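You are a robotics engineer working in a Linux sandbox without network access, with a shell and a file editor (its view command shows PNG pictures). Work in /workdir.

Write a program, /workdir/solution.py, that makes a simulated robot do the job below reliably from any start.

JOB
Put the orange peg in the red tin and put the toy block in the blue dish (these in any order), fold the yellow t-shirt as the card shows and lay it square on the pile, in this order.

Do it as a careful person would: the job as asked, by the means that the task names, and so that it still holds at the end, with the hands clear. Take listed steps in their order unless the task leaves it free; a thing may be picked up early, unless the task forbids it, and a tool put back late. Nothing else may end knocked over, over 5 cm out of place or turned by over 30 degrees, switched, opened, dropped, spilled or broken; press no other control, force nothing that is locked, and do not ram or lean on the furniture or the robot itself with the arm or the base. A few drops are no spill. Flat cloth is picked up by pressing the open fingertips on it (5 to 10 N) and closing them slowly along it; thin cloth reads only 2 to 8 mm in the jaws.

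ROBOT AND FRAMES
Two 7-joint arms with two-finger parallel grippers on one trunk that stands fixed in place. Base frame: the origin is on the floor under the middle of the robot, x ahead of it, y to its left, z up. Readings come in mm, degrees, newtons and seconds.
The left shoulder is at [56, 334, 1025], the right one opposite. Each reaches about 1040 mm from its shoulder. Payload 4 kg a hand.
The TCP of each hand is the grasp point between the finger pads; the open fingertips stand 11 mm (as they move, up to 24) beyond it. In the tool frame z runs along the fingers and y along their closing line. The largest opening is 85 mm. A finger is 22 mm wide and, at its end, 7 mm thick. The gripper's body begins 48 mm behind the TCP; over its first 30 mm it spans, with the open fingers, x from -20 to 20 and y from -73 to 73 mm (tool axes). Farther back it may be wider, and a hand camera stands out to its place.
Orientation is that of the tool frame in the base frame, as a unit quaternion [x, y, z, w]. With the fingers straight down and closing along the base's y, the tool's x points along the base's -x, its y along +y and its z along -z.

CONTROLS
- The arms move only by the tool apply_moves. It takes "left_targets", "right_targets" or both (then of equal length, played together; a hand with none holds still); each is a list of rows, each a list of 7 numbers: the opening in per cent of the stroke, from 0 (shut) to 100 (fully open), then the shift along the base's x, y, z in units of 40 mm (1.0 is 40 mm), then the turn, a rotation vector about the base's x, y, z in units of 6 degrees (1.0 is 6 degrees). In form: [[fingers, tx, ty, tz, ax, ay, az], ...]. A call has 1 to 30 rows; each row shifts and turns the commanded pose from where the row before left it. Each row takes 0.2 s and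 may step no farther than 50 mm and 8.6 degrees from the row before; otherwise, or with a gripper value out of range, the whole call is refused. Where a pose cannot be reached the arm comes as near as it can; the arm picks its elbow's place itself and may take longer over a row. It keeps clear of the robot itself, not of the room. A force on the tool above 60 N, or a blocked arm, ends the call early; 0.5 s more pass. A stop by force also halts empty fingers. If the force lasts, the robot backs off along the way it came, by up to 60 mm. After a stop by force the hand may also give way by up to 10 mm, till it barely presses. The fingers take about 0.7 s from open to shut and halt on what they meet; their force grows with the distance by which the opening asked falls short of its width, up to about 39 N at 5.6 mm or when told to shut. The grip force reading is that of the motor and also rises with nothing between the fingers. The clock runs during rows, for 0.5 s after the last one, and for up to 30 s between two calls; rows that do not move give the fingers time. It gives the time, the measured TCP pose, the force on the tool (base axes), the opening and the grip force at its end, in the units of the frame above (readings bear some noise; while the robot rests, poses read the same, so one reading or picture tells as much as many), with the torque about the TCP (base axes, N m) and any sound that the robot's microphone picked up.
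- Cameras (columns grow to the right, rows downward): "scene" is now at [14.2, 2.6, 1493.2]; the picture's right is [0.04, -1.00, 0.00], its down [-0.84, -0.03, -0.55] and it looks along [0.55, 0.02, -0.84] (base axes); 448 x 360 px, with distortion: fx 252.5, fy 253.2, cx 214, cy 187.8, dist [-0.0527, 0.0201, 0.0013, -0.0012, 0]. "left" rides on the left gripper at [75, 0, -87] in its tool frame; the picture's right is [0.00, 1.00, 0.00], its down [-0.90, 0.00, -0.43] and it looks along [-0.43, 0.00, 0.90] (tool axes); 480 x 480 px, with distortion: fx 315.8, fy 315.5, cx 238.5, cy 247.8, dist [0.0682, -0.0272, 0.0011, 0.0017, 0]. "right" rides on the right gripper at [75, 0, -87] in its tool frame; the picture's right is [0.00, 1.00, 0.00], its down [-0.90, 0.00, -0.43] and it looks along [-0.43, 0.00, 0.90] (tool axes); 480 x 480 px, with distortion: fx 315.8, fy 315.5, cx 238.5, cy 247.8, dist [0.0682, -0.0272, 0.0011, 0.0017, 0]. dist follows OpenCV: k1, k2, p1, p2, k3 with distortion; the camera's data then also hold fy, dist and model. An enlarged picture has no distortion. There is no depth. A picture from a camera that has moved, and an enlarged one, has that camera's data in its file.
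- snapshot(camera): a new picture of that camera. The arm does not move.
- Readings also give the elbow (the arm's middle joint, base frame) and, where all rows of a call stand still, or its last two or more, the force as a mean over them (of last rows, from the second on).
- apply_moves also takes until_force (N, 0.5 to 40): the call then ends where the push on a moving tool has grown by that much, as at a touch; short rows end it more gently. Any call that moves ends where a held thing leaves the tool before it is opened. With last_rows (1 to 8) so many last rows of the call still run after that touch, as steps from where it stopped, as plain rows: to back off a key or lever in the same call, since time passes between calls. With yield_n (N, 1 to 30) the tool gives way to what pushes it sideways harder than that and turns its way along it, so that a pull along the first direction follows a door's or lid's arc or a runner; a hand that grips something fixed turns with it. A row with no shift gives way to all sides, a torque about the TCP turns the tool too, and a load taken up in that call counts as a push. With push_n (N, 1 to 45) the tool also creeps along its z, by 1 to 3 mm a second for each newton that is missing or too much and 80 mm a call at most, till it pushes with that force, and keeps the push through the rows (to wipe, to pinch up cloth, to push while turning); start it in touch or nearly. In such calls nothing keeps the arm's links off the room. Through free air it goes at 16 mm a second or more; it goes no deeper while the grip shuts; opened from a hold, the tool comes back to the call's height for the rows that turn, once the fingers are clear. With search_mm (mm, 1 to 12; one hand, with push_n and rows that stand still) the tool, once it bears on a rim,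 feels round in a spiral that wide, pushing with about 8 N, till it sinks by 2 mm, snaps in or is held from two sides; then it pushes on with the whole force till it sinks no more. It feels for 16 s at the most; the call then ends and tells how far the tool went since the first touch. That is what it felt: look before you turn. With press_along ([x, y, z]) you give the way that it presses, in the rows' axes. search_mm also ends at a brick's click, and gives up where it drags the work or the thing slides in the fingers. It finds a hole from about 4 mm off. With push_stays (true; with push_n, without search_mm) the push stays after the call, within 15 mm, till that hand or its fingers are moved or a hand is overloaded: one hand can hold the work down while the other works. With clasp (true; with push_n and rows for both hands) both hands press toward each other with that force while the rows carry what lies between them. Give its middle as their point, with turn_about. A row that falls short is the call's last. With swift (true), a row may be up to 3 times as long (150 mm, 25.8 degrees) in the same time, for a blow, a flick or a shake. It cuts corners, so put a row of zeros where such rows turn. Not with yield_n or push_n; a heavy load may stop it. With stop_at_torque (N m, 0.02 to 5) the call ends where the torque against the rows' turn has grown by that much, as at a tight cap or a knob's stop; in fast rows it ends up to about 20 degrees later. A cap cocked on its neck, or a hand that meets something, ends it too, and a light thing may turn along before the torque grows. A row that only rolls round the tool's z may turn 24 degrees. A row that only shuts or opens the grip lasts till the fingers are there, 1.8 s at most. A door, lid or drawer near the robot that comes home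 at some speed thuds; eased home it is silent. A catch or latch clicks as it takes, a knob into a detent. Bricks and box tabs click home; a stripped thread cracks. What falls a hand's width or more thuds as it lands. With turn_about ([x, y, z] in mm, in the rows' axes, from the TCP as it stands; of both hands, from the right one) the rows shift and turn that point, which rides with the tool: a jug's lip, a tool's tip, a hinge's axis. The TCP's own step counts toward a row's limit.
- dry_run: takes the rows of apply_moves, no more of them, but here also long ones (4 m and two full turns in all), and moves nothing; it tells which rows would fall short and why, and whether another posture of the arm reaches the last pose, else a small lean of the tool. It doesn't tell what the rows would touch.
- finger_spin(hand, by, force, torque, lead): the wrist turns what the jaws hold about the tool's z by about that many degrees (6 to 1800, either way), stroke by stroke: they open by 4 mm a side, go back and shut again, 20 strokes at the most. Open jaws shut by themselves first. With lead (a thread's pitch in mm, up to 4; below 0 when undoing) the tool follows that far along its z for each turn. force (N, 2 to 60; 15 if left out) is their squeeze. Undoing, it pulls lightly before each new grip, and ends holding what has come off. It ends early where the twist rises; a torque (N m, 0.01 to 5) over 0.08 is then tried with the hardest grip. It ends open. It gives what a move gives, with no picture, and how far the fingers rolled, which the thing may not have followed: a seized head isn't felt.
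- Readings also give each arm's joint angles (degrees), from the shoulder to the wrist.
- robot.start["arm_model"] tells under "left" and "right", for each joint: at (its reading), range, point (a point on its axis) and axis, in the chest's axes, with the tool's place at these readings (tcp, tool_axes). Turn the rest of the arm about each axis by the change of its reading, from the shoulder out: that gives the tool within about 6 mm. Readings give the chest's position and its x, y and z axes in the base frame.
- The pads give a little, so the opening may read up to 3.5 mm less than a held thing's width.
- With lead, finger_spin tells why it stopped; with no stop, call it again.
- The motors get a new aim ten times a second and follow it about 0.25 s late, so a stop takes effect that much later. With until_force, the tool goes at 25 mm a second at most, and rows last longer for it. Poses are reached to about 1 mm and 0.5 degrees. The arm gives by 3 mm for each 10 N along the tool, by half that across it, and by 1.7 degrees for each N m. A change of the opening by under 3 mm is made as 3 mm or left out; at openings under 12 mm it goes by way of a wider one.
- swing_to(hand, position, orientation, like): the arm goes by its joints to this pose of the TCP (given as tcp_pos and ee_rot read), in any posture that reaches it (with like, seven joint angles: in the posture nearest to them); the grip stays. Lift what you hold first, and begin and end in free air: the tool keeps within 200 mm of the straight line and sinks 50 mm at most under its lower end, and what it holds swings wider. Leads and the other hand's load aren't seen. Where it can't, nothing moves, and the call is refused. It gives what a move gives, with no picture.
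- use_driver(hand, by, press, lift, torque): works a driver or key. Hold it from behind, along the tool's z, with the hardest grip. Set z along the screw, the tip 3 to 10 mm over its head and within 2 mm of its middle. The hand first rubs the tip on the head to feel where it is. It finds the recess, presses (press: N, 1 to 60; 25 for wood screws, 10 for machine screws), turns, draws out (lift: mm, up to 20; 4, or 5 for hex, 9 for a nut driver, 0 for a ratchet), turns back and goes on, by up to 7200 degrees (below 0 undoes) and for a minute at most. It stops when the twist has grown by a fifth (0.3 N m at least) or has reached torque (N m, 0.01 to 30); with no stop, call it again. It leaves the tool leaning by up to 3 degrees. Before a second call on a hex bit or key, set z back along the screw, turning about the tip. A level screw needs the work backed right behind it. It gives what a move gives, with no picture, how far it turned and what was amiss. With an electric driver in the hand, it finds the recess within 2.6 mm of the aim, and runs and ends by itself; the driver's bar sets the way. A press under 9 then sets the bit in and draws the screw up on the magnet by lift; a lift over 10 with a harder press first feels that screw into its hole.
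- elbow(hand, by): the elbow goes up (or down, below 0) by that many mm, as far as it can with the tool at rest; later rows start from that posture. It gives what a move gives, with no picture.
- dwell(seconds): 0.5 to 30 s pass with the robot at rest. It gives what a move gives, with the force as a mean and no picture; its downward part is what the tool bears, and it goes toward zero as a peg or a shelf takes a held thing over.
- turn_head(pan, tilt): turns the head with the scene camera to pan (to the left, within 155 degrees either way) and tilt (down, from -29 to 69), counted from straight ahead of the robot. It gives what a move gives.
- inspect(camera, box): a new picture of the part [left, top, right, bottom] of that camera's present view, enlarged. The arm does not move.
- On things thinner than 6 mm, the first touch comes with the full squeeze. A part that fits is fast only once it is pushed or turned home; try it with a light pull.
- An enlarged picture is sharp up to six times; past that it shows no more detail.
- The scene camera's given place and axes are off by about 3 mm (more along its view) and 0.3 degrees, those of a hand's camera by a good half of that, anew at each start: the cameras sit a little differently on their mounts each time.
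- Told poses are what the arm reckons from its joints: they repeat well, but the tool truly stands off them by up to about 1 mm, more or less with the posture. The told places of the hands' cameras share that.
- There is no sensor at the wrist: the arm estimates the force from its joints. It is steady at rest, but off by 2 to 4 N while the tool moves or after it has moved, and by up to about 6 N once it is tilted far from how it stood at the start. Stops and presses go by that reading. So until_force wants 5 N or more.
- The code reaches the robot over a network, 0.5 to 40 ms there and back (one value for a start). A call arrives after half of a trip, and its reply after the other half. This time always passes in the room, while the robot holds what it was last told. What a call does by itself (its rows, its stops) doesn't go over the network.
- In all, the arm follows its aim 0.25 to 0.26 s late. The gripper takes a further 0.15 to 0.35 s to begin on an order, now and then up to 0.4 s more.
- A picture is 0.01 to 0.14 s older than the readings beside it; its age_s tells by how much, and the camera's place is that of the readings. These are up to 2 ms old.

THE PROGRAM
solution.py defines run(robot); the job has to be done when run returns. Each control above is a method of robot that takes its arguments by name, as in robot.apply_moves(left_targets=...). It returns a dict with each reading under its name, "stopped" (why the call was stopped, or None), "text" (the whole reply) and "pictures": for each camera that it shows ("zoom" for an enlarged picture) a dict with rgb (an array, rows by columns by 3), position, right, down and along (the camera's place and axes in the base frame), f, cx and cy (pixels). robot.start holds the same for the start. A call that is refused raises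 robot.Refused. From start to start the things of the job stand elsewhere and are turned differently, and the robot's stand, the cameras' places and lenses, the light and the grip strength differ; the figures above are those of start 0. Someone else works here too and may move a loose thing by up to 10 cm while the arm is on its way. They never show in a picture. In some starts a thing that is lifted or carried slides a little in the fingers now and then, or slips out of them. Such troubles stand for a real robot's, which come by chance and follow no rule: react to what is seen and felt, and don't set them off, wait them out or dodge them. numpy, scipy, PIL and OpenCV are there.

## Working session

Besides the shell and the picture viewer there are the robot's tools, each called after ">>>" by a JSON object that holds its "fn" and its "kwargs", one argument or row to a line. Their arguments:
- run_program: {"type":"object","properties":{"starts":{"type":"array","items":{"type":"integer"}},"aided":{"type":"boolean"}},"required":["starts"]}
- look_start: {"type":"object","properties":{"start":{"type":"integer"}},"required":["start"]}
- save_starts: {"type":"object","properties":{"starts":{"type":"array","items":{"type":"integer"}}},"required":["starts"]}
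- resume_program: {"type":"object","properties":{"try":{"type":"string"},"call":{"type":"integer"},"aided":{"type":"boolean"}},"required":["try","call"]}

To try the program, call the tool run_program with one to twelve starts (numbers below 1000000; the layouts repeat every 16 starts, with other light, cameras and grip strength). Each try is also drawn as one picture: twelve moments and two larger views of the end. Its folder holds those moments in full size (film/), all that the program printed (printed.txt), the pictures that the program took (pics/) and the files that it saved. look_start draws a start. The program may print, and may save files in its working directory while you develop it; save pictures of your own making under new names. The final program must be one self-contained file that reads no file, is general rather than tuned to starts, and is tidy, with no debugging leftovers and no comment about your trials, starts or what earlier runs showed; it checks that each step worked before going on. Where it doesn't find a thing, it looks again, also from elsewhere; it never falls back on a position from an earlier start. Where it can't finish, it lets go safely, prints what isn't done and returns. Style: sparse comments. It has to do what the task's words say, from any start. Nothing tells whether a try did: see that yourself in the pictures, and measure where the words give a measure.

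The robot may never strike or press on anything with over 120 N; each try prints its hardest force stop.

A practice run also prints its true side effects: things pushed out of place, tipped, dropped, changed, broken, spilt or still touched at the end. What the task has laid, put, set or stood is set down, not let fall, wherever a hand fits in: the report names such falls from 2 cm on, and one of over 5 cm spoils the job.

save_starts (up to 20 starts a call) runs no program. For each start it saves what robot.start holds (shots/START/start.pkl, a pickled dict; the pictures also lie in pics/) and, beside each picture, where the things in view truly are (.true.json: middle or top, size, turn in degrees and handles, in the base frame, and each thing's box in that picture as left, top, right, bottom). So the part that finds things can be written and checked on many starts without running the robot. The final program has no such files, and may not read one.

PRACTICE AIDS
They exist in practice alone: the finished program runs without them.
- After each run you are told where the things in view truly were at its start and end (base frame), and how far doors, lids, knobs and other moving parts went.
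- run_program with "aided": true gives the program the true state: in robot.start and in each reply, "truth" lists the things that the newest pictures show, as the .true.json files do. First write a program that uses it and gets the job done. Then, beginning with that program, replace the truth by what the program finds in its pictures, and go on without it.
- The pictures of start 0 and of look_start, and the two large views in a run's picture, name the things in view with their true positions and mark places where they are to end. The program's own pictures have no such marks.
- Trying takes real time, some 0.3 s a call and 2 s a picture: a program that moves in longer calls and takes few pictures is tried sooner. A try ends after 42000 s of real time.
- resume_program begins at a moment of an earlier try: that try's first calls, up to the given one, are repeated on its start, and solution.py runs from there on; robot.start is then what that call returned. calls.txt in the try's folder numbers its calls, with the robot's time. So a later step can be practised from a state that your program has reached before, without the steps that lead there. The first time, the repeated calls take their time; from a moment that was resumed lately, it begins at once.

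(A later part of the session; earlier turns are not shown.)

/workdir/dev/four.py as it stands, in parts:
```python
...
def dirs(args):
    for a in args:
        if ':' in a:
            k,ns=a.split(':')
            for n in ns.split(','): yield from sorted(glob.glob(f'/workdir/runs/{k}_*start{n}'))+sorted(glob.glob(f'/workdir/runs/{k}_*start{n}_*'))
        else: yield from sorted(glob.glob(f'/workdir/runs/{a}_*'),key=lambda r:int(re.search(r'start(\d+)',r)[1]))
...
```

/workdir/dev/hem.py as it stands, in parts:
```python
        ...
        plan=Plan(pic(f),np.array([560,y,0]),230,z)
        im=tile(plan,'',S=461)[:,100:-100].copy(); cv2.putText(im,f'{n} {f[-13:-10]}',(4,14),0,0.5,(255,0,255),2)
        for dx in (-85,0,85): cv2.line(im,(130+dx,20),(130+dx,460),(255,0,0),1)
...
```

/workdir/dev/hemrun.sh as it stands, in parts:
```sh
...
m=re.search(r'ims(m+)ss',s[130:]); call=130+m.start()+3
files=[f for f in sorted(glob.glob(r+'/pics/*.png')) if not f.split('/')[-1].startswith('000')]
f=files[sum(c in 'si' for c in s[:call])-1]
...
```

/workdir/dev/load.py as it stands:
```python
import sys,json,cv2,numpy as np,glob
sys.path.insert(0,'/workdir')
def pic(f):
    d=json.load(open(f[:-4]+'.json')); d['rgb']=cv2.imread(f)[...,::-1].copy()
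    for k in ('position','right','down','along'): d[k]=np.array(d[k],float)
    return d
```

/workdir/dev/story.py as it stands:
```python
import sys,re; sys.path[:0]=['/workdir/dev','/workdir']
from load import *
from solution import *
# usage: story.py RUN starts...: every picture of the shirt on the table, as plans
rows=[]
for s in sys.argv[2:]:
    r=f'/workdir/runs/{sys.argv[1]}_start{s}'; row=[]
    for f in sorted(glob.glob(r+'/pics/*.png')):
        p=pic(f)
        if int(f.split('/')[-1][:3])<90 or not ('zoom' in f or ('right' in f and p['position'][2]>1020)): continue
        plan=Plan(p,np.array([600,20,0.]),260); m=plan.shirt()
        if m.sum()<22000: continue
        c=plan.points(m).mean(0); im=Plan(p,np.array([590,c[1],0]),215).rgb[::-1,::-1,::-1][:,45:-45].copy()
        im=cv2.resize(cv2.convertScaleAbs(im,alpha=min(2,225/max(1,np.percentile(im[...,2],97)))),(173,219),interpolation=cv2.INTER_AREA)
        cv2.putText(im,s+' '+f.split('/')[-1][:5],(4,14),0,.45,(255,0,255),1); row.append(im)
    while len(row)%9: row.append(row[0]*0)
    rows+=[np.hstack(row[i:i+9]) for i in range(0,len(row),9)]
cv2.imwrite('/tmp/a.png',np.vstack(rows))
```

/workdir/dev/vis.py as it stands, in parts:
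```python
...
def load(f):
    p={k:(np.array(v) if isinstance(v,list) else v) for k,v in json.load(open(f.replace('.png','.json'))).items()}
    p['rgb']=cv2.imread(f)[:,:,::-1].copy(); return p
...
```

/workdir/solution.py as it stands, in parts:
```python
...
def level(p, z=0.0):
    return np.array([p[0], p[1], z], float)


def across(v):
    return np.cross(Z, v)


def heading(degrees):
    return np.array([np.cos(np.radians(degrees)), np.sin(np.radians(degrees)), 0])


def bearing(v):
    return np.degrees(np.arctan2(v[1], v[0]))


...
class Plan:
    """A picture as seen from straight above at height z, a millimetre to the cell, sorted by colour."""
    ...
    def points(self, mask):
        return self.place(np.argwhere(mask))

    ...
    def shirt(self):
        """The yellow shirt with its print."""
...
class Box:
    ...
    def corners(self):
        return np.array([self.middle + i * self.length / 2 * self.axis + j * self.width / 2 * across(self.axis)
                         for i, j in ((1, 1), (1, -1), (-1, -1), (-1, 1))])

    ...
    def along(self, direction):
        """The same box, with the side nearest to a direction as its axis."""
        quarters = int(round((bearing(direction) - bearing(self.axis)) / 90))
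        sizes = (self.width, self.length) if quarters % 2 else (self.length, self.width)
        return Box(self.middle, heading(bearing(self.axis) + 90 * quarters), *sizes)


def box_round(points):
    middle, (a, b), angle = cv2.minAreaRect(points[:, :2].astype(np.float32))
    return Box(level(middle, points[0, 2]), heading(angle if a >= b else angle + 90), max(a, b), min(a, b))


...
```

View /tmp/b.png

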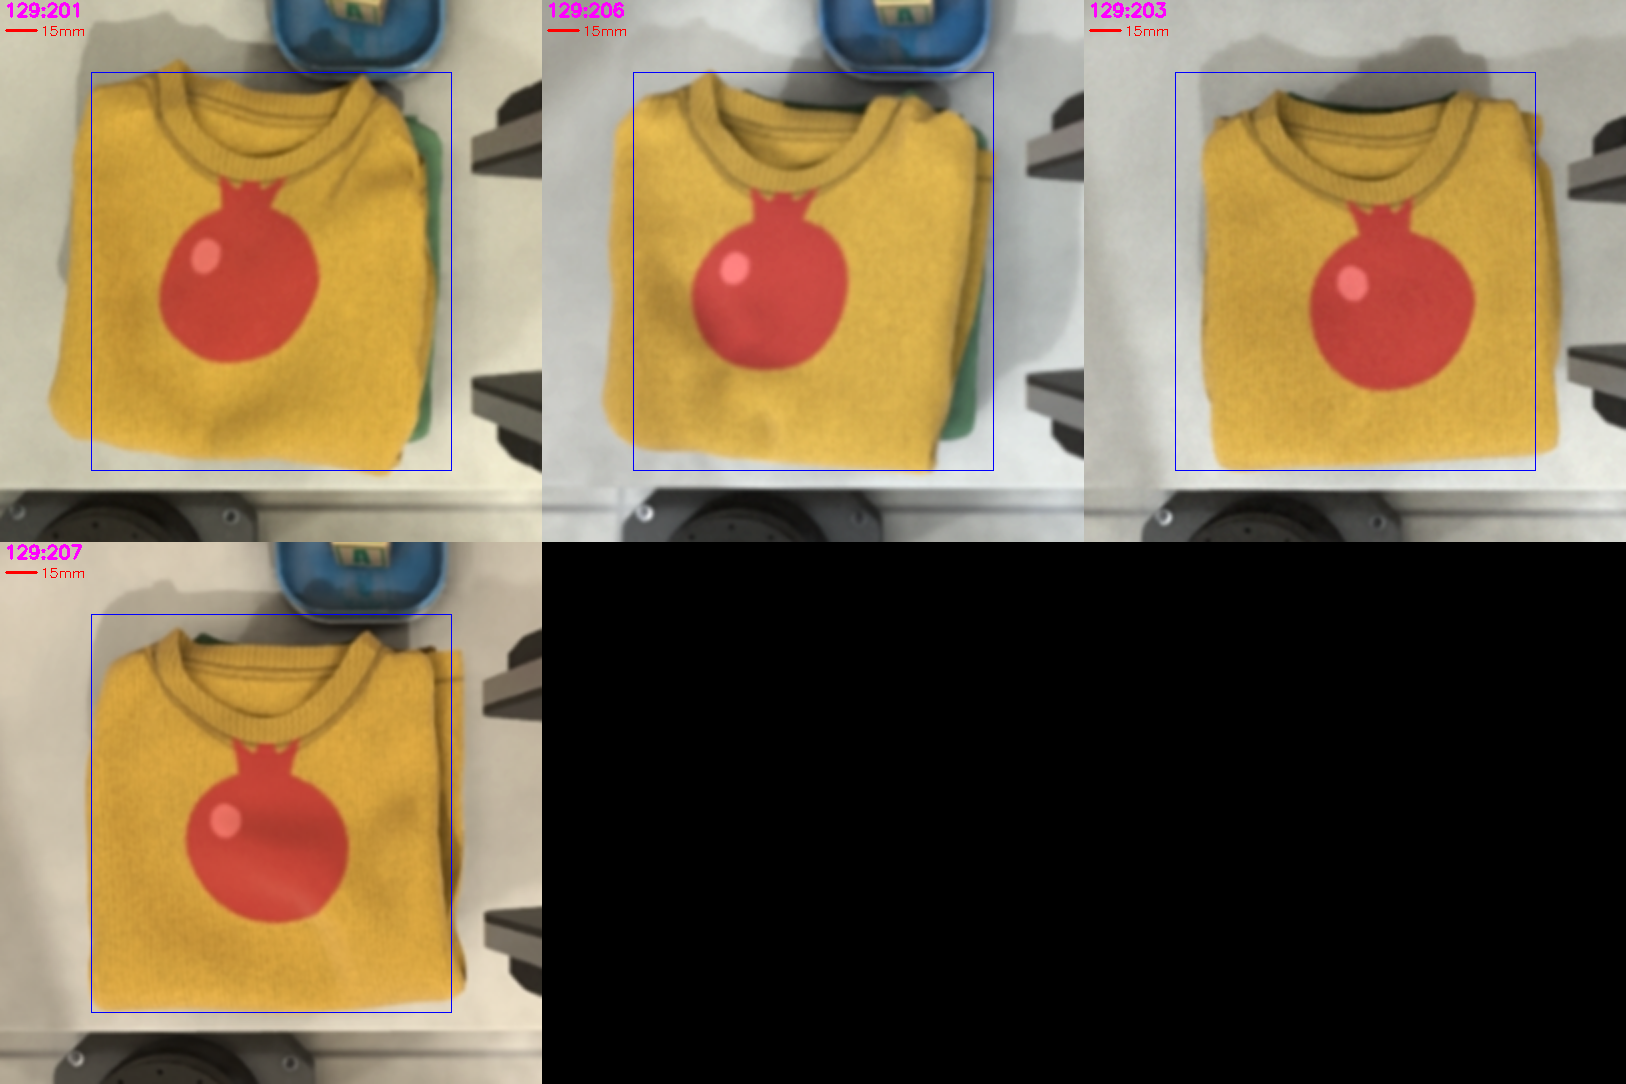

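```bash
cd /workdir && python3 dev/story.py 129 201 206 203 207; ls runs/129_start201/pics | tr '\n' ' '; echo; ls runs/129_start206/pics | tr '\n' ' '; echo; ls runs/129_start203/pics | tr '\n' ' '; cat dev/fin2.py; cat dev/pk.py
```

```text
000_left.json 000_left.png 000_right.json 000_right.png 000_scene.json 000_scene.png 002_scene.json 002_scene.png 009_zoom.json 009_zoom.png 010_zoom.json 010_zoom.png 011_zoom.json 011_zoom.png 013_left.json 013_left.png 016_left.json 016_left.png 020_left.json 020_left.png 027_left.json 027_left.png 036_left.json 036_left.png 037_left.json 037_left.png 040_zoom.json 040_zoom.png 041_zoom.json 041_zoom.png 042_zoom.json 042_zoom.png 044_right.json 044_right.png 046_right.json 046_right.png 050_right.json 050_right.png 058_right.json 058_right.png 067_right.json 067_right.png 068_right.json 068_right.png 070_zoom.json 070_zoom.png 072_right.json 072_right.png 075_right.json 075_right.png 077_zoom.json 077_zoom.png 078_zoom.json 078_zoom.png 079_zoom.json 079_zoom.png 080_zoom.json 080_zoom.png 085_left.json 085_left.png 086_right.json 086_right.png 103_zoom.json 103_zoom.png 104_zoom.json 104_zoom.png 109_left.json 109_left.png 121_zoom.json 121_zoom.png 125_left.json 125_left.png 139_zoom.json 139_zoom.png 140_zoom.json 140_zoom.png 144_right.json 144_right.png 156_zoom.json 156_zoom.png 160_right.json 160_right.png 173_zoom.json 173_zoom.png 181_zoom.json 181_zoom.png 188_zoom.json 188_zoom.png 190_right.json 190_right.png 201_left.json 201_left.png 202_right.json 202_right.png 210_right.json 210_right.png 212_zoom.json 212_zoom.png 214_right.json 214_right.png 216_right.json 216_right.png 228_zoom.json 228_zoom.png 231_zoom.json 231_zoom.png 232_zoom.json 232_zoom.png 234_zoom.json 234_zoom.png 236_zoom.json 236_zoom.png 241_zoom.json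 241_zoom.png 243_zoom.json 243_zoom.png 245_zoom.json 245_zoom.png 247_zoom.json 247_zoom.png 249_zoom.json 249_zoom.png 257_right.json 257_right.png 267_right.json 267_right.png 275_right.json 275_right.png 282_right.json 282_right.png 290_right.json 290_right.png 
000_left.json 000_left.png 000_right.json 000_right.png 000_scene.json 000_scene.png 002_scene.json 002_scene.png 009_zoom.json 009_zoom.png 010_zoom.json 010_zoom.png 011_zoom.json 011_zoom.png 013_left.json 013_left.png 015_left.json 015_left.png 019_left.json 019_left.png 027_left.json 027_left.png 036_left.json 036_left.png 037_left.json 037_left.png 039_zoom.json 039_zoom.png 040_zoom.json 040_zoom.png 041_zoom.json 041_zoom.png 044_right.json 044_right.png 046_right.json 046_right.png 050_right.json 050_right.png 057_zoom.json 057_zoom.png 058_zoom.json 058_zoom.png 059_zoom.json 059_zoom.png 062_right.json 062_right.png 064_right.json 064_right.png 068_right.json 068_right.png 075_right.json 075_right.png 083_right.json 083_right.png 084_right.json 084_right.png 087_zoom.json 087_zoom.png 089_right.json 089_right.png 091_right.json 091_right.png 094_zoom.json 094_zoom.png 095_zoom.json 095_zoom.png 096_zoom.json 096_zoom.png 097_zoom.json 097_zoom.png 102_left.json 102_left.png 103_right.json 103_right.png 120_zoom.json 120_zoom.png 121_zoom.json 121_zoom.png 125_left.json 125_left.png 137_zoom.json 137_zoom.png 142_left.json 142_left.png 155_zoom.json 155_zoom.png 156_zoom.json 156_zoom.png 160_right.json 160_right.png 172_zoom.json 172_zoom.png 176_right.json 176_right.png 189_zoom.json 189_zoom.png 196_zoom.json 196_zoom.png 203_zoom.json 203_zoom.png 205_right.json 205_right.png 216_left.json 216_left.png 217_right.json 217_right.png 225_right.json 225_right.png 227_zoom.json 227_zoom.png 230_right.json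 230_right.png 232_right.json 232_right.png 245_zoom.json 245_zoom.png 249_zoom.json 249_zoom.png 250_zoom.json 250_zoom.png 252_zoom.json 252_zoom.png 256_zoom.json 256_zoom.png 258_zoom.json 258_zoom.png 260_zoom.json 260_zoom.png 262_zoom.json 262_zoom.png 264_zoom.json 264_zoom.png 270_right.json 270_right.png 280_right.json 280_right.png 290_right.json 290_right.png 297_right.json 297_right.png 305_right.json 305_right.png 313_right.json 313_right.png 
000_left.json 000_left.png 000_right.json 000_right.png 000_scene.json 000_scene.png 002_scene.json 002_scene.png 009_zoom.json 009_zoom.png 010_zoom.json 010_zoom.png 011_zoom.json 011_zoom.png 013_left.json 013_left.png 015_left.json 015_left.png 019_left.json 019_left.png 026_left.json 026_left.png 035_left.json 035_left.png 036_left.json 036_left.png 038_zoom.json 038_zoom.png 039_zoom.json 039_zoom.png 041_zoom.json 041_zoom.png 043_right.json 043_right.png 046_right.json 046_right.png 049_right.json 049_right.png 057_right.json 057_right.png 065_right.json 065_right.png 066_right.json 066_right.png 069_zoom.json 069_zoom.png 071_right.json 071_right.png 074_right.json 074_right.png 076_zoom.json 076_zoom.png 077_zoom.json 077_zoom.png 078_zoom.json 078_zoom.png 079_zoom.json 079_zoom.png 084_left.json 084_left.png 085_right.json 085_right.png 102_zoom.json 102_zoom.png 103_zoom.json 103_zoom.png 108_left.json 108_left.png 120_zoom.json 120_zoom.png 125_left.json 125_left.png 138_zoom.json 138_zoom.png 139_zoom.json 139_zoom.png 144_right.json 144_right.png 155_zoom.json 155_zoom.png 160_right.json 160_right.png 173_zoom.json 173_zoom.png 180_zoom.json 180_zoom.png 187_zoom.json 187_zoom.png 189_right.json 189_right.png 200_left.json 200_left.png 201_right.json 201_right.png 209_right.json 209_right.png 211_zoom.json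 211_zoom.png 213_right.json 213_right.png 215_right.json 215_right.png 226_zoom.json 226_zoom.png 230_zoom.json 230_zoom.png 231_zoom.json 231_zoom.png 233_zoom.json 233_zoom.png 237_zoom.json 237_zoom.png 239_zoom.json 239_zoom.png 241_zoom.json 241_zoom.png 243_zoom.json 243_zoom.png 245_zoom.json 245_zoom.png 251_right.json 251_right.png 261_right.json 261_right.png import sys,re; sys.path[:0]=['/workdir/dev','/workdir']
from load import *
from solution import *
# usage: fin2.py RUN: last hand picture against the true pile (199 x 180), and the last picture of tin and dish
ims=[]
for r in [r for k in sys.argv[1].split(',') for r in sorted(glob.glob(f'/workdir/runs/{k}*'),key=lambda r:int(r.split('start')[-1]))]:
    n=int(r.split('start')[-1])
    T={t['name']:t for t in json.load(open(f'/workdir/shots/{n%16}/pics/000_scene.true.json'))['things'] if 'centre' in t}['folded green t-shirt']
    pile=Box(level(T['centre'],801),heading(T['yaw']+90),199,180); p=pic(sorted(glob.glob(r+'/pics/*right.png'))[-1])
    plan=Plan(p,pile.middle,135,812); c=plan.points(plan.shirt())
    if len(c)>1000:
        own=(c-pile.middle)@np.stack([pile.axis,across(pile.axis)],1)
        ext=np.r_[-own[:,0].min()-99.5,own[:,0].max()-99.5,-own[:,1].min()-90,own[:,1].max()-90]; b=box_round(c).along(X)
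        print(n,'near/far/right/left',ext.round().astype(int),'%d x %d'%(b.length,b.width),'turn %.0f'%(bearing(b.axis)-bearing(pile.axis)),'fill %.2f'%(len(c)/b.length/b.width))
    im=np.ascontiguousarray(plan.rgb[...,::-1]); im=cv2.convertScaleAbs(im,alpha=min(2,225/max(1,np.percentile(im[...,2],97))))
    cv2.polylines(im,[np.int32((pile.corners()[:,:2]-plan.corner)[:,::-1])],True,(255,0,0),1)
    im=cv2.resize(im[::-1,::-1],(260,260),interpolation=cv2.INTER_CUBIC); cv2.putText(im,str(n),(4,14),0,0.55,(255,0,255),2); ims.append(im)
while len(ims)%6: ims.append(ims[0]*0)
cv2.imwrite('/tmp/a.png',np.vstack([np.hstack(ims[i:i+6]) for i in range(0,len(ims),6)]))
import sys,glob,cv2,numpy as np
# usage: pk.py cols size RUNDIR:n,n,n ...
cols,S=int(sys.argv[1]),int(sys.argv[2]); ims=[]
for a in sys.argv[3:]:
    r,ns=a.split(':')
    for n in ns.split(','):
        f=glob.glob(f'/workdir/runs/{r}/pics/{int(n):03d}_*.png')[0]; im=cv2.imread(f)
        im=cv2.convertScaleAbs(im,alpha=min(2,225/max(1,np.percentile(im[...,2],97))))
        k=S/max(im.shape[:2]); im=cv2.resize(im,None,fx=k,fy=k,interpolation=cv2.INTER_AREA)
        im=cv2.copyMakeBorder(im,0,S-im.shape[0],0,S-im.shape[1],0); cv2.putText(im,r.split('start')[-1]+':'+n,(4,14),0,0.5,(255,0,255),2); ims.append(im)
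while len(ims)%cols: ims.append(ims[0]*0)
cv2.imwrite('/tmp/a.png',np.vstack([np.hstack(ims[i:i+cols]) for i in range(0,len(ims),cols)]))
```

View /tmp/a.png

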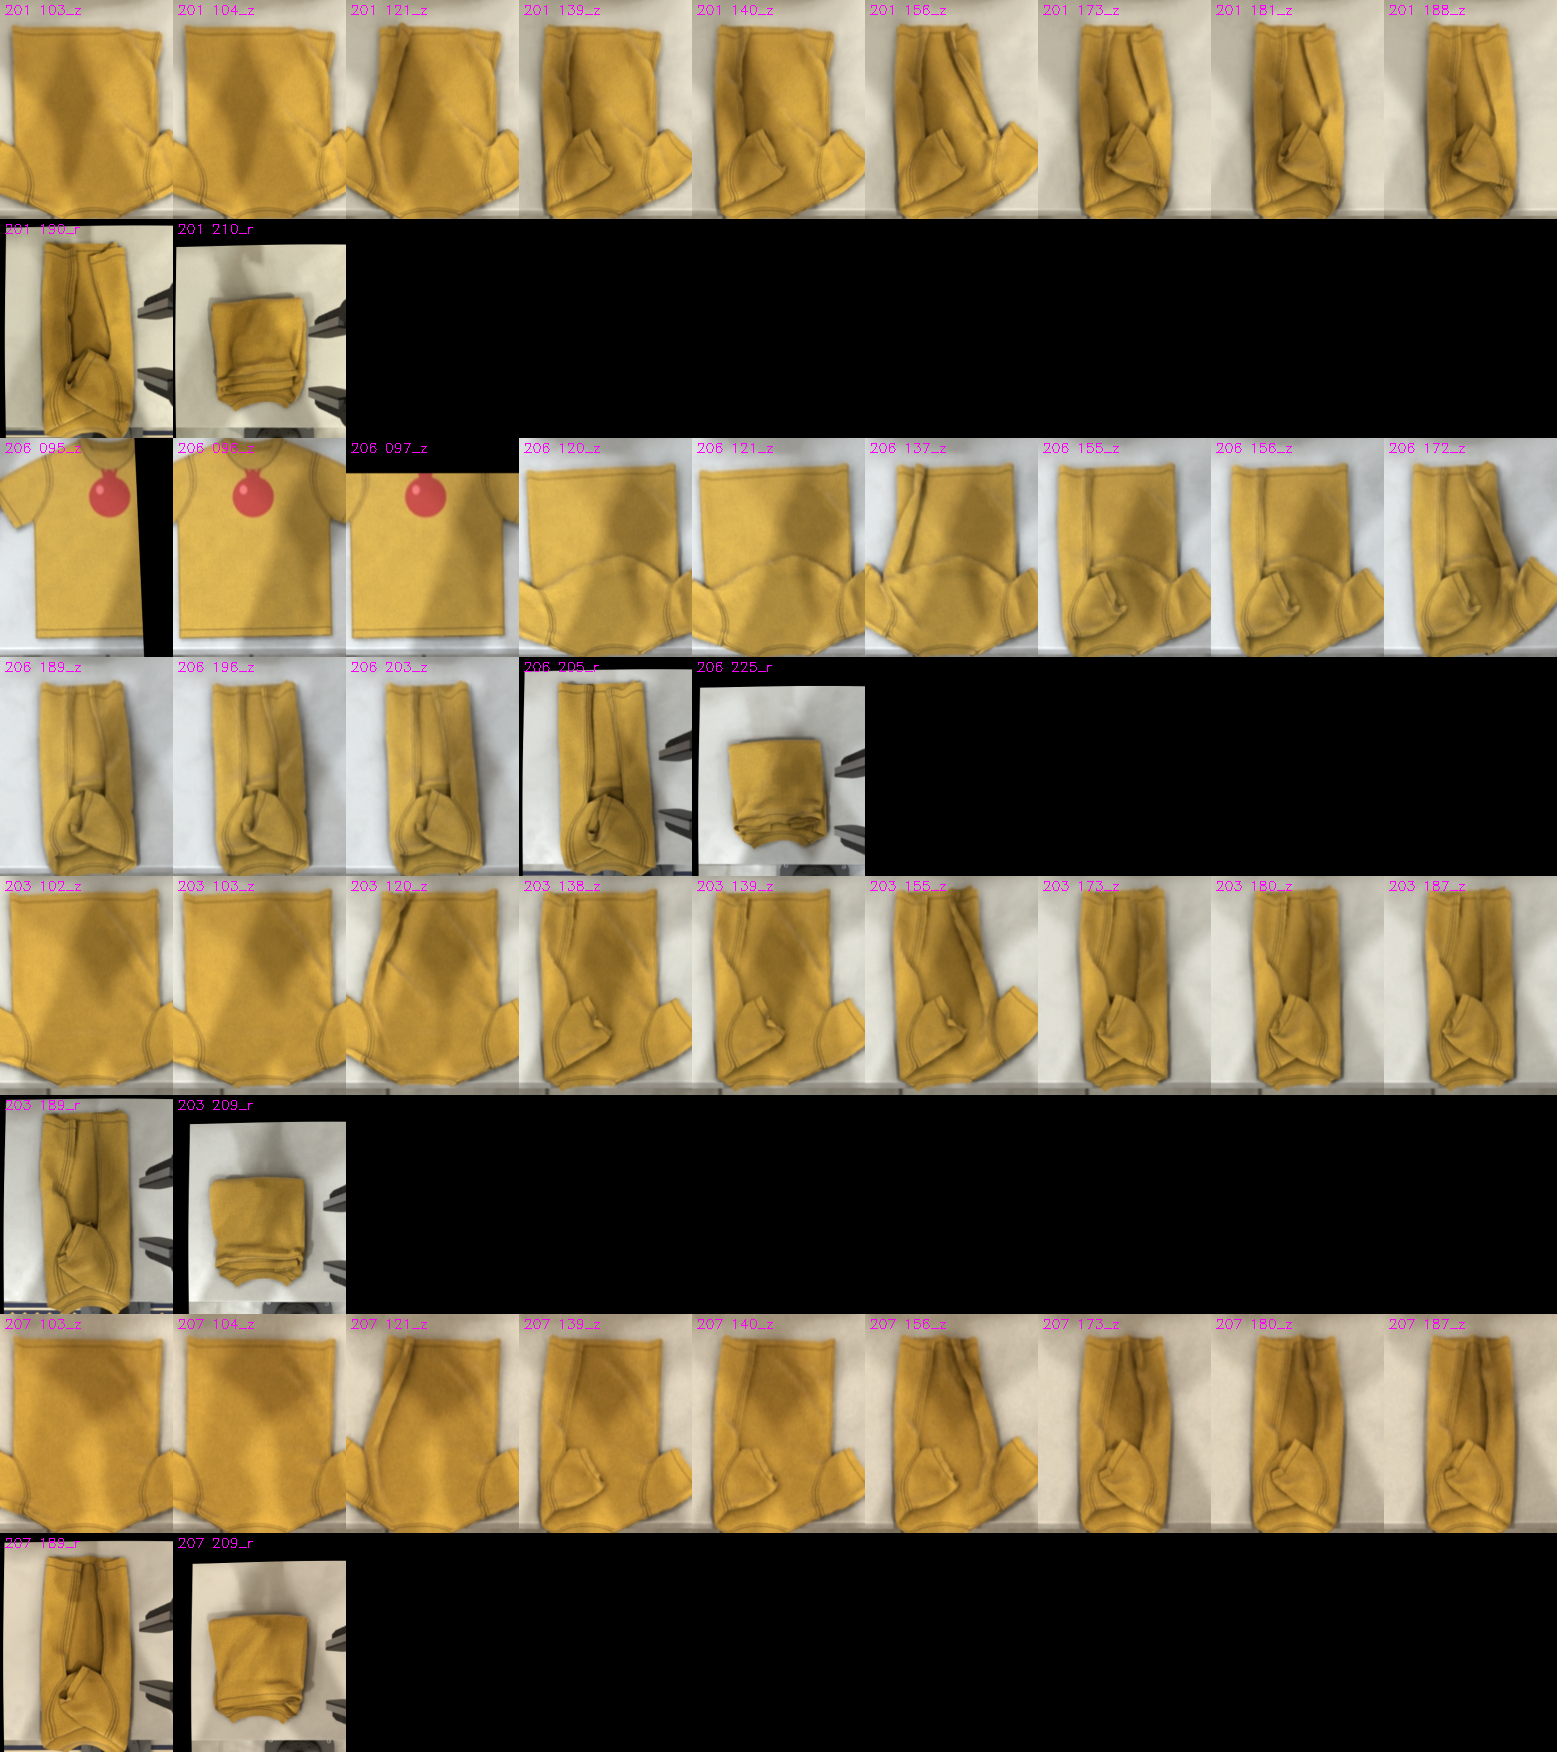

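```bash
cd /workdir && cat > dev/onpile.py <<'E'
import sys,re; sys.path[:0]=['/workdir/dev','/workdir']
from load import *
from solution import *
# usage: onpile.py RUN:START ...: every hand picture from above after the drape
rows=[]
for a in sys.argv[1:]:
    k,n=a.split(':'); r=glob.glob(f'/workdir/runs/{k}_*start{n}')[0]; n=int(n)
    T={t['name']:t for t in json.load(open(f'/workdir/shots/{n%16}/pics/000_scene.true.json'))['things'] if 'centre' in t}['folded green t-shirt']
    pile=Box(level(T['centre'],801),heading(T['yaw']+90),199,180)
    fs=sorted(glob.glob(r+'/pics/*.png')); last=max([i for i,f in enumerate(fs) if 'zoom' in f]+[2]); row=[]
    for f in fs[last+1:]:
        if 'right' not in f: continue
        p=pic(f); plan=Plan(p,pile.middle,135,812); c=plan.points(plan.shirt())
        if len(c)<1000: continue
        own=(c-pile.middle)@np.stack([pile.axis,across(pile.axis)],1)
        ext=np.r_[-own[:,0].min()-99.5,own[:,0].max()-99.5,-own[:,1].min()-90,own[:,1].max()-90]; b=box_round(c).along(X)
        print(n,f[-13:-10],ext.round().astype(int),'%d x %d'%(b.length,b.width),'turn %.0f'%(bearing(b.axis)-bearing(pile.axis)),'fill %.2f'%(len(c)/b.length/b.width))
        im=np.ascontiguousarray(plan.rgb[...,::-1]); im=cv2.convertScaleAbs(im,alpha=min(2,225/max(1,np.percentile(im[...,2],97))))
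        cv2.polylines(im,[np.int32((pile.corners()[:,:2]-plan.corner)[:,::-1])],True,(255,0,0),1)
        im=cv2.resize(im[::-1,::-1],(250,250),interpolation=cv2.INTER_CUBIC); cv2.putText(im,f'{n} {f[-13:-10]}',(4,14),0,0.55,(255,0,255),2); row.append(im)
    rows+=row
while len(rows)%6: rows.append(rows[0]*0)
cv2.imwrite('/tmp/a.png',np.vstack([np.hstack(rows[i:i+6]) for i in range(0,len(rows),6)]))
E
python3 dev/onpile.py 129:201 129:206 129:203 129:207; cp /tmp/a.png /tmp/d.png; python3 dev/pk.py 6 260 129_start201:228,231,232,234,236,249 129_start206:245,249,250,252,256,264 129_start203:226,230,231,233,237,245
```

```text
201 257 [ 4 10 -8 24] 200 x 189 turn -7 fill 0.88
201 267 [ 2  6 -8 24] 197 x 190 turn -6 fill 0.89
201 275 [ 2  6 -7 22] 196 x 188 turn -6 fill 0.90
201 282 [ 2  4 -7 20] 196 x 187 turn -6 fill 0.90
201 290 [ 2  6 -7 20] 197 x 187 turn -6 fill 0.90
206 270 [10  0 -2 19] 192 x 186 turn -10 fill 0.89
206 280 [ 6 -2  1 20] 190 x 189 turn -7 fill 0.90
206 290 [ 0  0  0 20] 189 x 189 turn -6 fill 0.91
206 297 [ 0  0  0 17] 190 x 189 turn -6 fill 0.91
206 305 [ 0  0  0 15] 190 x 189 turn -6 fill 0.90
206 313 [ 0  0  0 14] 190 x 189 turn -6 fill 0.90
203 251 [  2 -12  10 -15] 185 x 176 turn 1 fill 0.93
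203 261 [  0 -10  13 -14] 187 x 178 turn 0 fill 0.92
207 252 [  8 -14  13  -6] 192 x 187 turn 0 fill 0.94
207 262 [-2 -8 13  1] 189 x 194 turn 0 fill 0.93
207 269 [ 0 -8  7  2] 190 x 188 turn 1 fill 0.93
```

View /tmp/d.png

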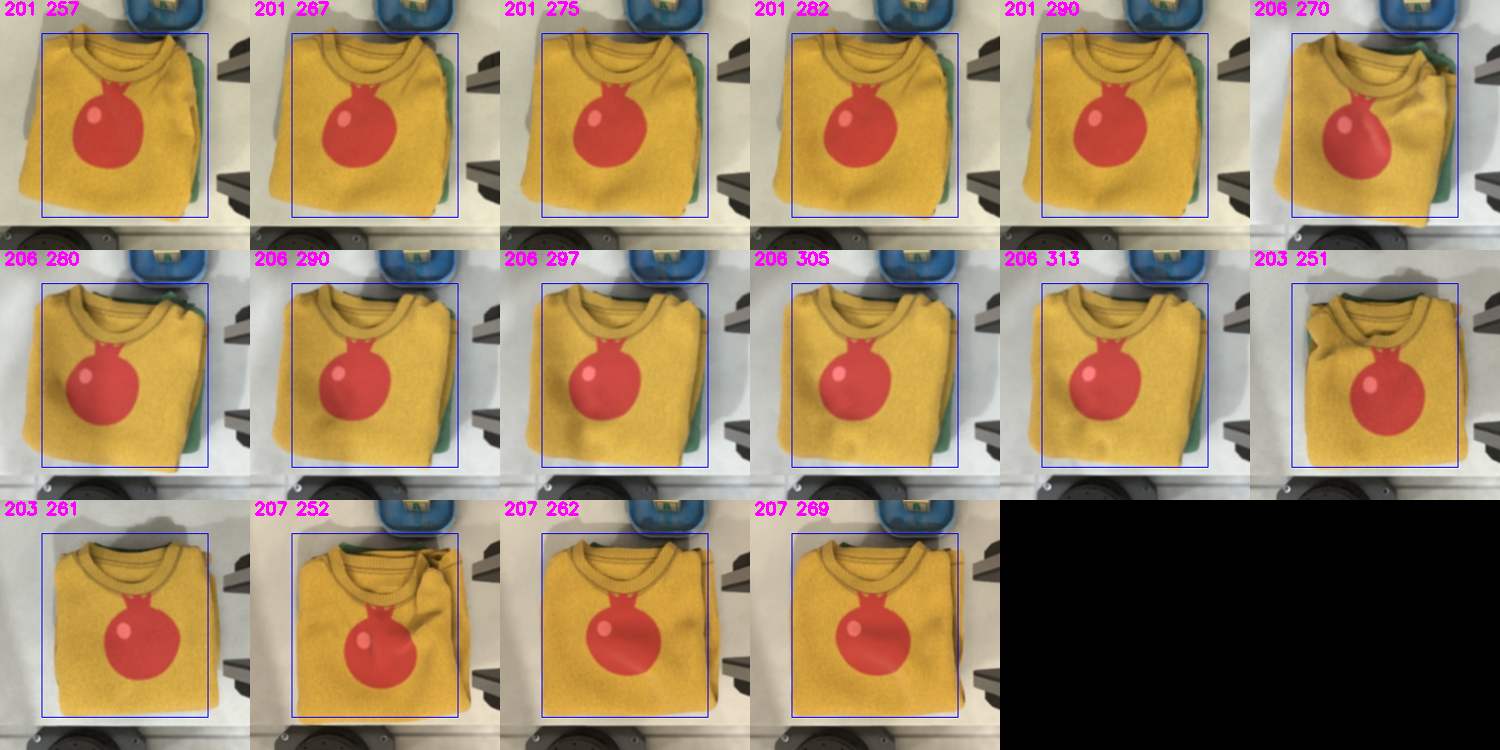

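View /tmp/a.png

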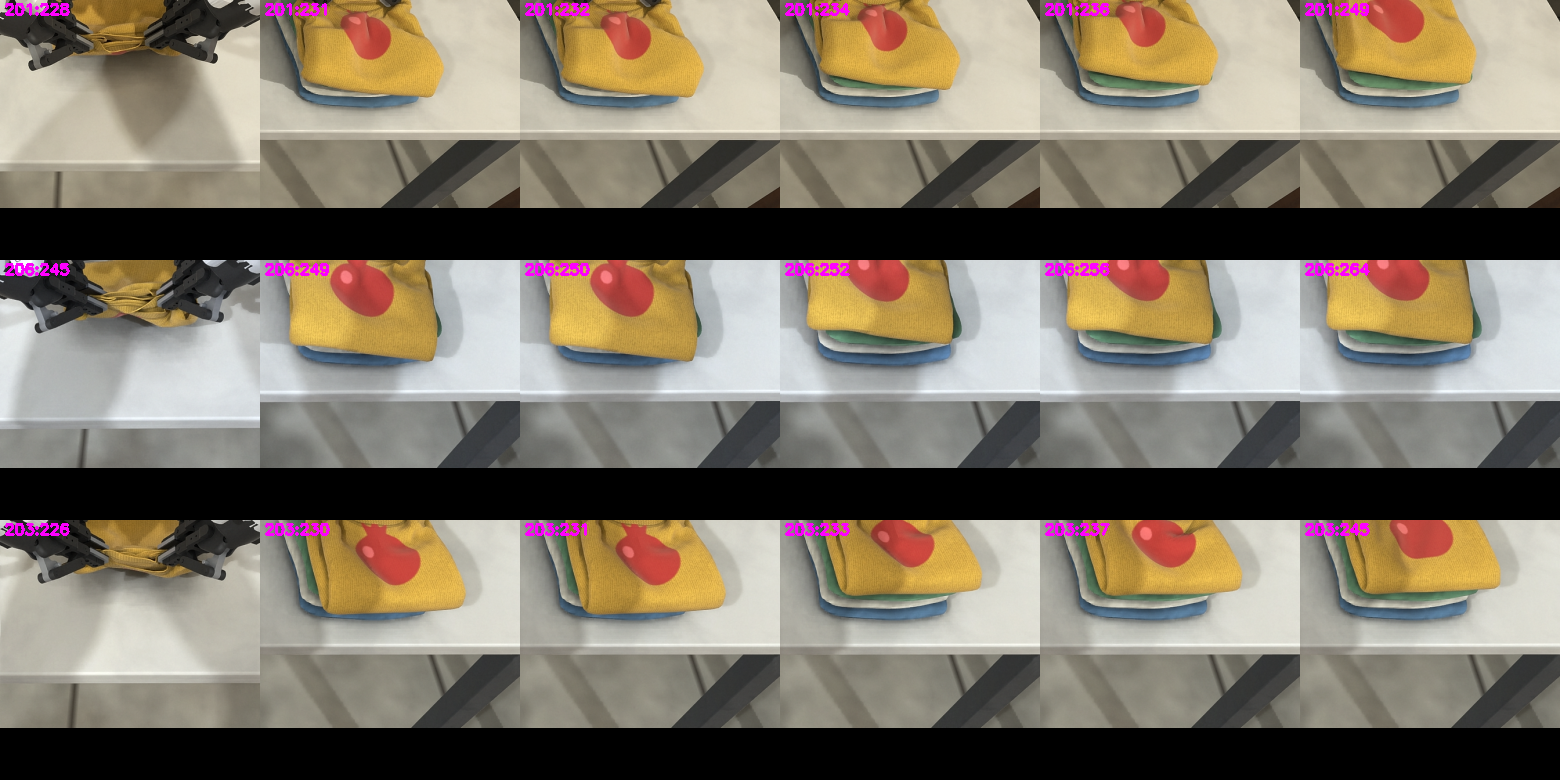

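```bash
cd /workdir && cmp solution.py dev/final_129.py; grep -n "def measure_pile" -A42 solution.py; grep -n "def plan_from_above" -A25 solution.py; grep -n "def edge_offset" -A22 solution.py; grep -n "^def stroke" -A22 solution.py; grep -n "^def brush(" -A16 solution.py
```

```text
511:def measure_pile(rig):
512-    """The top of the pile, its height from two views."""
513-    for height in (330, 380, 420):
514-        pile = search_pile(rig)
515-        views = [look_down(rig, "right", pile.middle + Y * y, 100, height, X) for y in (70, -70)]
516-        # So near the body the shoulder can flip over; parking restores the posture.
517-        rig.park()
518-        (_, left, eye), (_, right, _) = (view["position"] for view in views)
519-        z = pile.middle[2]
520-        for _ in range(2):
521-            boxes = [find_pile(view, pile.middle, 200, z) for view in views]
522-            if None in boxes:
523-                break
524-            z = eye - (eye - z) * (left - right) / (left - right - (boxes[0].middle - boxes[1].middle)[1])
525-        if None not in boxes and abs(z - pile.middle[2]) < 40:
526-            return Box(level((boxes[0].middle + boxes[1].middle) / 2, z + PILE_ROUNDING),
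527-                       unit(boxes[0].axis + boxes[1].axis), boxes[0].length + 7, boxes[0].width + 7)
528-    raise Trouble("the pile could not be measured")
529-
530-
531-def align_scene(rig, pile):
532-    outline = pile.middle - Z * PILE_ROUNDING
533-    seen = find_pile(rig.survey(outline, 200), outline, 200, outline[2])
534-    if seen:
535-        rig.align(seen.middle, outline)
536-
537-
538-def close_look(rig, hand, kind, box):
539-    """A thing's outline from straight above it, following it if it has been moved."""
540-    small = kind.height * kind.lengths[1] < 2500
541-    height = 230 if small else 270
542-    for _ in range(5):
543-        picture = look_down(rig, hand, box.middle, box.length / 2, height)
544-        found = find(kind, picture, box.middle, 220)
545-        if found and np.linalg.norm(level(found.middle - box.middle)) < 25:
546-            return found
547-        box, height = found or box, height if found else height + 60
548-    return None
549-
550-
551-# The peg and the block
552-
553-def grip_height(kind, lean, floor):
861:def plan_from_above(rig, middle, z, height):
862-    rig.park("left")
863-    return Plan(look_down(rig, "right", middle, 100, height, Y), middle, 280, z)
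864-
865-
866-def outline_from_above(rig, middle, z):
867-    """The box round the shirt and its points, from higher up if it isn't all in sight."""
868-    found = None
869-    for height in (310, 360, 400):
870-        plan = plan_from_above(rig, middle, z, height)
871-        mask = plan.shirt()
872-        cloth, cut = plan.points(mask), plan.points(morph(mask, cv2.MORPH_DILATE, 3) & ~plan.seen)
873-        if len(cloth) > 10000:
874-            found = box_round(cloth).along(X), cloth
875-            if not len(cut):
876-                break
877-            middle = 0.8 * cloth.mean(0) + 0.2 * cut.mean(0)
878-    if not found:
879-        raise Trouble("the t-shirt was lost from sight")
880-    return found
881-
882-
883-def spread_shirt(rig, middle):
884-    """The pose of the shirt, which has to lie open."""
885-    for _ in range(2):
886-        shirt = fit_shirt(scene_plan(rig, middle))
458:def edge_offset(plan, mask, point, out, reach=36, half=10):
459-    """How far beyond point, along out, the cloth ends; None if its edge isn't in sight."""
460-    steps = np.arange(-reach, reach + 1.0)
461-    grid = point + steps[:, None, None] * out + np.arange(-half, half + 1.0)[:, None] * across(out)
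462-    cloth = plan.sample(mask, grid) > 0.5
463-    clear = plan.sample(plan.seen & ~plan.dark, grid) > 0.5
464-    ends = [np.flatnonzero(line)[-1] for line in cloth.T if line.any()]
465-    ends = [steps[i] + 0.5 for i in ends if i < len(steps) - 4 and clear[i + 4].mean() > 0.5]
466-    return float(np.median(ends)) if len(ends) > half else None
467-
468-
469-# Looking for things
470-
471-def shoulder_line(hand, point):
472-    return unit(level(point - [56, 334 * SIDE[hand], 0]))
473-
474-
475-def look_down(rig, hand, middle, radius, height, facing=None):
476-    """A picture from the hand's camera, from straight above, with the fingers out of the way."""
477-    facing = shoulder_line(hand, middle) if facing is None else facing
478-    rot = attitude(facing, 25)
479-    tip = level(middle, TABLE + height - 132) - facing * max(radius - 10, 35)
480-    rig.travel({hand: (within_reach(hand, tip, rot), rot)}, tip[2])
821:def stroke(rig, middle, axis, forward, outward):
822-    """Touch the cloth lightly on both sides of middle, and draw it outward and, by hand -> mm, along axis."""
823-    paths = {}
824-    for hand, side in SIDE.items():
825-        facing = heading(bearing(axis) - side * 85)
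826-        spot = middle + side * 52 * across(axis)
827-        p = Pinch(spot, sideways(facing, axis), facing, 36, 0).reaching(hand, spot + 25 * axis + Z * 30)
828-        paths[hand] = [p.pose(spot + Z * 30), p.pose(spot)]
829-    gaps = {hand: 30 for hand in SIDE}
830-    rig.jaws(gaps)
831-    rig.travel({hand: path[0] for hand, path in paths.items()})
832-    rig.go(paths, 20)
833-    push = press(rig, SIDE, 3)
834-    rig.jaws(gaps, 6, **push)
835-    rig.shift({hand: forward[hand] * axis + side * outward * across(axis) for hand, side in SIDE.items()}, 5, **push)
836-    rig.shift({hand: Z * 40 for hand in SIDE})
837-
838-
839-def brush(rig, paths, gap=3):
840-    """Pass the fingers along paths close by the cloth, to turn back what is out of place."""
841-    rig.jaws({hand: gap for hand in paths})
842-    rig.travel({hand: path[0] for hand, path in paths.items()})
843-    rig.go(paths, 12)
839:def brush(rig, paths, gap=3):
840-    """Pass the fingers along paths close by the cloth, to turn back what is out of place."""
841-    rig.jaws({hand: gap for hand in paths})
842-    rig.travel({hand: path[0] for hand, path in paths.items()})
843-    rig.go(paths, 12)
844-    rig.shake(*paths)
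845-
846-
847-# The t-shirt
848-
849-FOLD_BULGE = 5
850-HEM_TO_COLLAR_TIPS = 36
851-FOLDED_LENGTH = 208
852-HANGING_ROOM = 55
853-CUFF_SLACK = 7
854-
855-
```

```bash
cd /workdir && sed -n 680,830p solution.py; cat dev/h.sh; ls dev | tr '\n' ' '
```

```text
@dataclass
class Pinch:
    """A hold on the cloth's edge: the jaws close along `out`, which points off the cloth."""
    edge: np.ndarray
    out: np.ndarray
    facing: np.ndarray
    lean: float
    depth: float
    tilt: float = 0.0
    thickness: float = 3.0

    def rot(self):
        return attitude(self.facing, self.lean, self.tilt, -self.out)

    def spot(self):
        """The place that the fingers hold."""
        return level(self.edge - self.depth * self.out, TABLE + 1)

    def nib(self):
        """From the middle of the fingertips to their lowest part."""
        return self.rot().apply([-11 * min(1, self.lean / 20), 0, 0])

    def pose(self, spot):
        return spot - self.nib(), self.rot()

    def offset(self, picture):
        """How far out the cloth's edge is seen to lie, as near to the fingers as they leave it in sight."""
        plan = Plan(picture, self.edge, 90, TABLE + self.thickness)
        offsets = (edge_offset(plan, plan.shirt(), self.edge + ahead * self.facing, self.out) for ahead in (8, 20, 32))
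        return next((offset for offset in offsets if offset is not None), None)

    def reaching(self, hand, *spots):
        """The same hold, leaning as far as the arm needs to get to these spots."""
        return replace(self, lean=max(least_lean(hand, spot + 8 * self.facing, self.facing, self.lean, self.tilt,
                                                 -self.out) for spot in spots))

    def mirrored(self, line, normal, **changes):
        """The same hold once the cloth is folded along a line."""
        def mirror(v):
            return v - 2 * (v @ normal) * normal
        return replace(self, edge=line + mirror(self.edge - line), out=mirror(self.out), facing=mirror(self.facing),
                       **changes)


def sideways(out, toward):
    return across(out) * np.sign(across(out) @ toward)


def press(rig, hands, newtons):
    """The push to ask for, allowing for what the force reads in free air."""
    return {"push_n": newtons + float(np.clip(np.mean([rig.force(hand)[2] for hand in hands]), -1, 3)),
            "press_along": [0, 0, -1]}


def pinch(rig, pinches, aim, newtons):
    """Press the open fingers on the cloth and shut them; False if its edge is not where it was."""
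    gaps = {hand: p.depth + 9 for hand, p in pinches.items()}

    def above(hand, height):
        p = pinches[hand]
        return p.pose(p.spot() + p.out * gaps[hand] / 2 + Z * (p.thickness + height))

    rig.jaws(gaps)
    rig.travel({hand: above(hand, 40) for hand in pinches}, TABLE + 50)
    if aim:
        offsets = [p.offset(rig.snapshot(hand)) for hand, p in pinches.items()]
        if None in offsets or max(np.abs(offsets)) > 28:
            return False
        error = np.linalg.pinv([p.out for p in pinches.values()]) @ offsets
        for p in pinches.values():
            p.edge = p.edge + error
    rig.go({hand: [above(hand, 18), above(hand, 2)] for hand in pinches}, 16)
    push = press(rig, pinches, newtons)
    rig.jaws(gaps, 4, **push)
    # The inner finger stays where it is, so that the shirt isn't dragged.
    rig.send({hand: [(gaps[hand] * k / 5, -p.out * gaps[hand] / 10, STILL) for k in range(4, -1, -1)]
              + [(0, STILL, STILL)] * 2 for hand, p in pinches.items()}, **push)
    rig.shift({hand: Z * 10 for hand in pinches})
    return True


def take(rig, pinches, aim=True, newtons=7):
    """Pinch the cloth's edge with each hand, and again with one that holds nothing."""
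    rig.travel({hand: p.pose(p.spot() + Z * 90 - 40 * level(p.rot().apply(Z))) for hand, p in pinches.items()},
               TABLE + 100)
    empty = pinches
    for _ in range(4):
        if not pinch(rig, empty, aim, newtons):
            break
        empty = {hand: p for hand, p in pinches.items() if not rig.holds(hand)}
        if not empty:
            return True
        for p in empty.values():
            p.depth += 4
    let_go(rig, {hand: p.out for hand, p in pinches.items()}, 20)
    return False


def carry(rig, poses, step=25.0):
    """Follow a list of hand -> pose, past any that is out of reach; False if the cloth got away."""
    hands = list(poses[0])

    def miss(pose):
        return max(np.linalg.norm(rig.tip(hand) - pose[hand][0]) for hand in hands)

    rest = poses
    while rest and not rig.move({hand: [pose[hand] for pose in rest] for hand in hands}, step):
        if rig.now["stopped"] or not rig.holds(*hands):
            break
        rest = rest[np.argmin([miss(pose) for pose in rest]) + 1:]
    if rig.holds(*hands) and miss(poses[-1]) > 25:
        raise Trouble("an arm could not carry the cloth")
    return rig.holds(*hands)


def let_go(rig, ways, sweep, slack=11, twist=False):
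    """Open a little and brush the cloth's edge flat, each hand along its way."""
    rig.jaws({hand: min(rig.width(hand) + slack, 85) for hand in ways})
    rig.move({hand: [(rig.tip(hand) + way * sweep, None),
                     (within_reach(hand, rig.tip(hand) + way * (sweep + 8) + Z * 50, rig.rot(hand)), None)]
              for hand, way in ways.items()}, 18)
    if twist:
        rig.twist(*ways)
    rig.shake(*ways)


def arch(rig, pinches, ends, height, bow=0.9):
    """Poses that carry the pinched edges over a fold, to where `ends` have them."""
    poses = [{} for _ in range(9)]
    for hand, p in pinches.items():
        q, rot = ends[hand], rig.rot(hand)
        start = level(rig.tip(hand) + p.nib(), TABLE)
        way, spin = q.spot() - start, (q.rot() * rot.inv()).as_rotvec()
        for pose, k in zip(poses, np.linspace(0.2, 1, 9)):
            rise = bow * np.linalg.norm(way) / 2 * np.sin(np.pi * k) + k * height
            tip = start + way * (1 - np.cos(np.pi * k)) / 2 + Z * rise - p.nib() - k * (q.nib() - p.nib())
            now = Rotation.from_rotvec(spin * k) * rot
            pose[hand] = within_reach(hand, tip, now), now
    return poses


def stroke(rig, middle, axis, forward, outward):
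    """Touch the cloth lightly on both sides of middle, and draw it outward and, by hand -> mm, along axis."""
    paths = {}
    for hand, side in SIDE.items():
        facing = heading(bearing(axis) - side * 85)
        spot = middle + side * 52 * across(axis)
        p = Pinch(spot, sideways(facing, axis), facing, 36, 0).reaching(hand, spot + 25 * axis + Z * 30)
        paths[hand] = [p.pose(spot + Z * 30), p.pose(spot)]
    gaps = {hand: 30 for hand in SIDE}
    rig.jaws(gaps)
#!/bin/bash
# harness: stdin defines exp(rig)
cd /workdir; cat parts/{a,b,c,d,e,dev}.py > solution.py
cat >> solution.py
cat >> solution.py <<'P'

def see(rig, middle, half=110, tag="see"):
    note(rig, tag); return rig.survey(np.array(middle, float), half)
def run(robot):
    rig = Rig(robot); rig.gap = {h: 0 if rig.width(h) < 14 else rig.width(h) for h in SIDE}
    rig.scene = rig.snapshot("scene")
    exp(rig)
P
python3 -c "import ast;ast.parse(open('solution.py').read())"
ba.py big.py brush.py col.py d_017.py e1.py e2.py e3.py e4.py e5.py e6.py e7.py end.sh ends.py exp.py fin.py fin2.py final_063.py final_077.py final_080.py final_089.py final_094.py final_100.py final_104.py final_117.py final_129.py four.py g.py grid.py h.sh hem.py hempinch.sh hemrun.sh keys.py kin.py lab.py laid.py last.py lay.sh layA.py layv.sh lg.sh lib.py load.py loss.py mk.sh mock.py mont.py multi.py offs.py offs2.py onpile.py ort.py over.py parts_026 parts_027 parts_055 parts_063 parts_077 parts_080 parts_089 parts_094 parts_100 parts_104 parts_117 parts_129 pk.py prof.py rel.sh relA.py relv.py rep.sh ruck.py seq.py shear.py shear2.py shear3.py shoulders.py sides.py sl.sh stage.py story.py strip.py sub.py t1.py tab.py tidy.py top.sh turns.py vis.py widths.py 
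```

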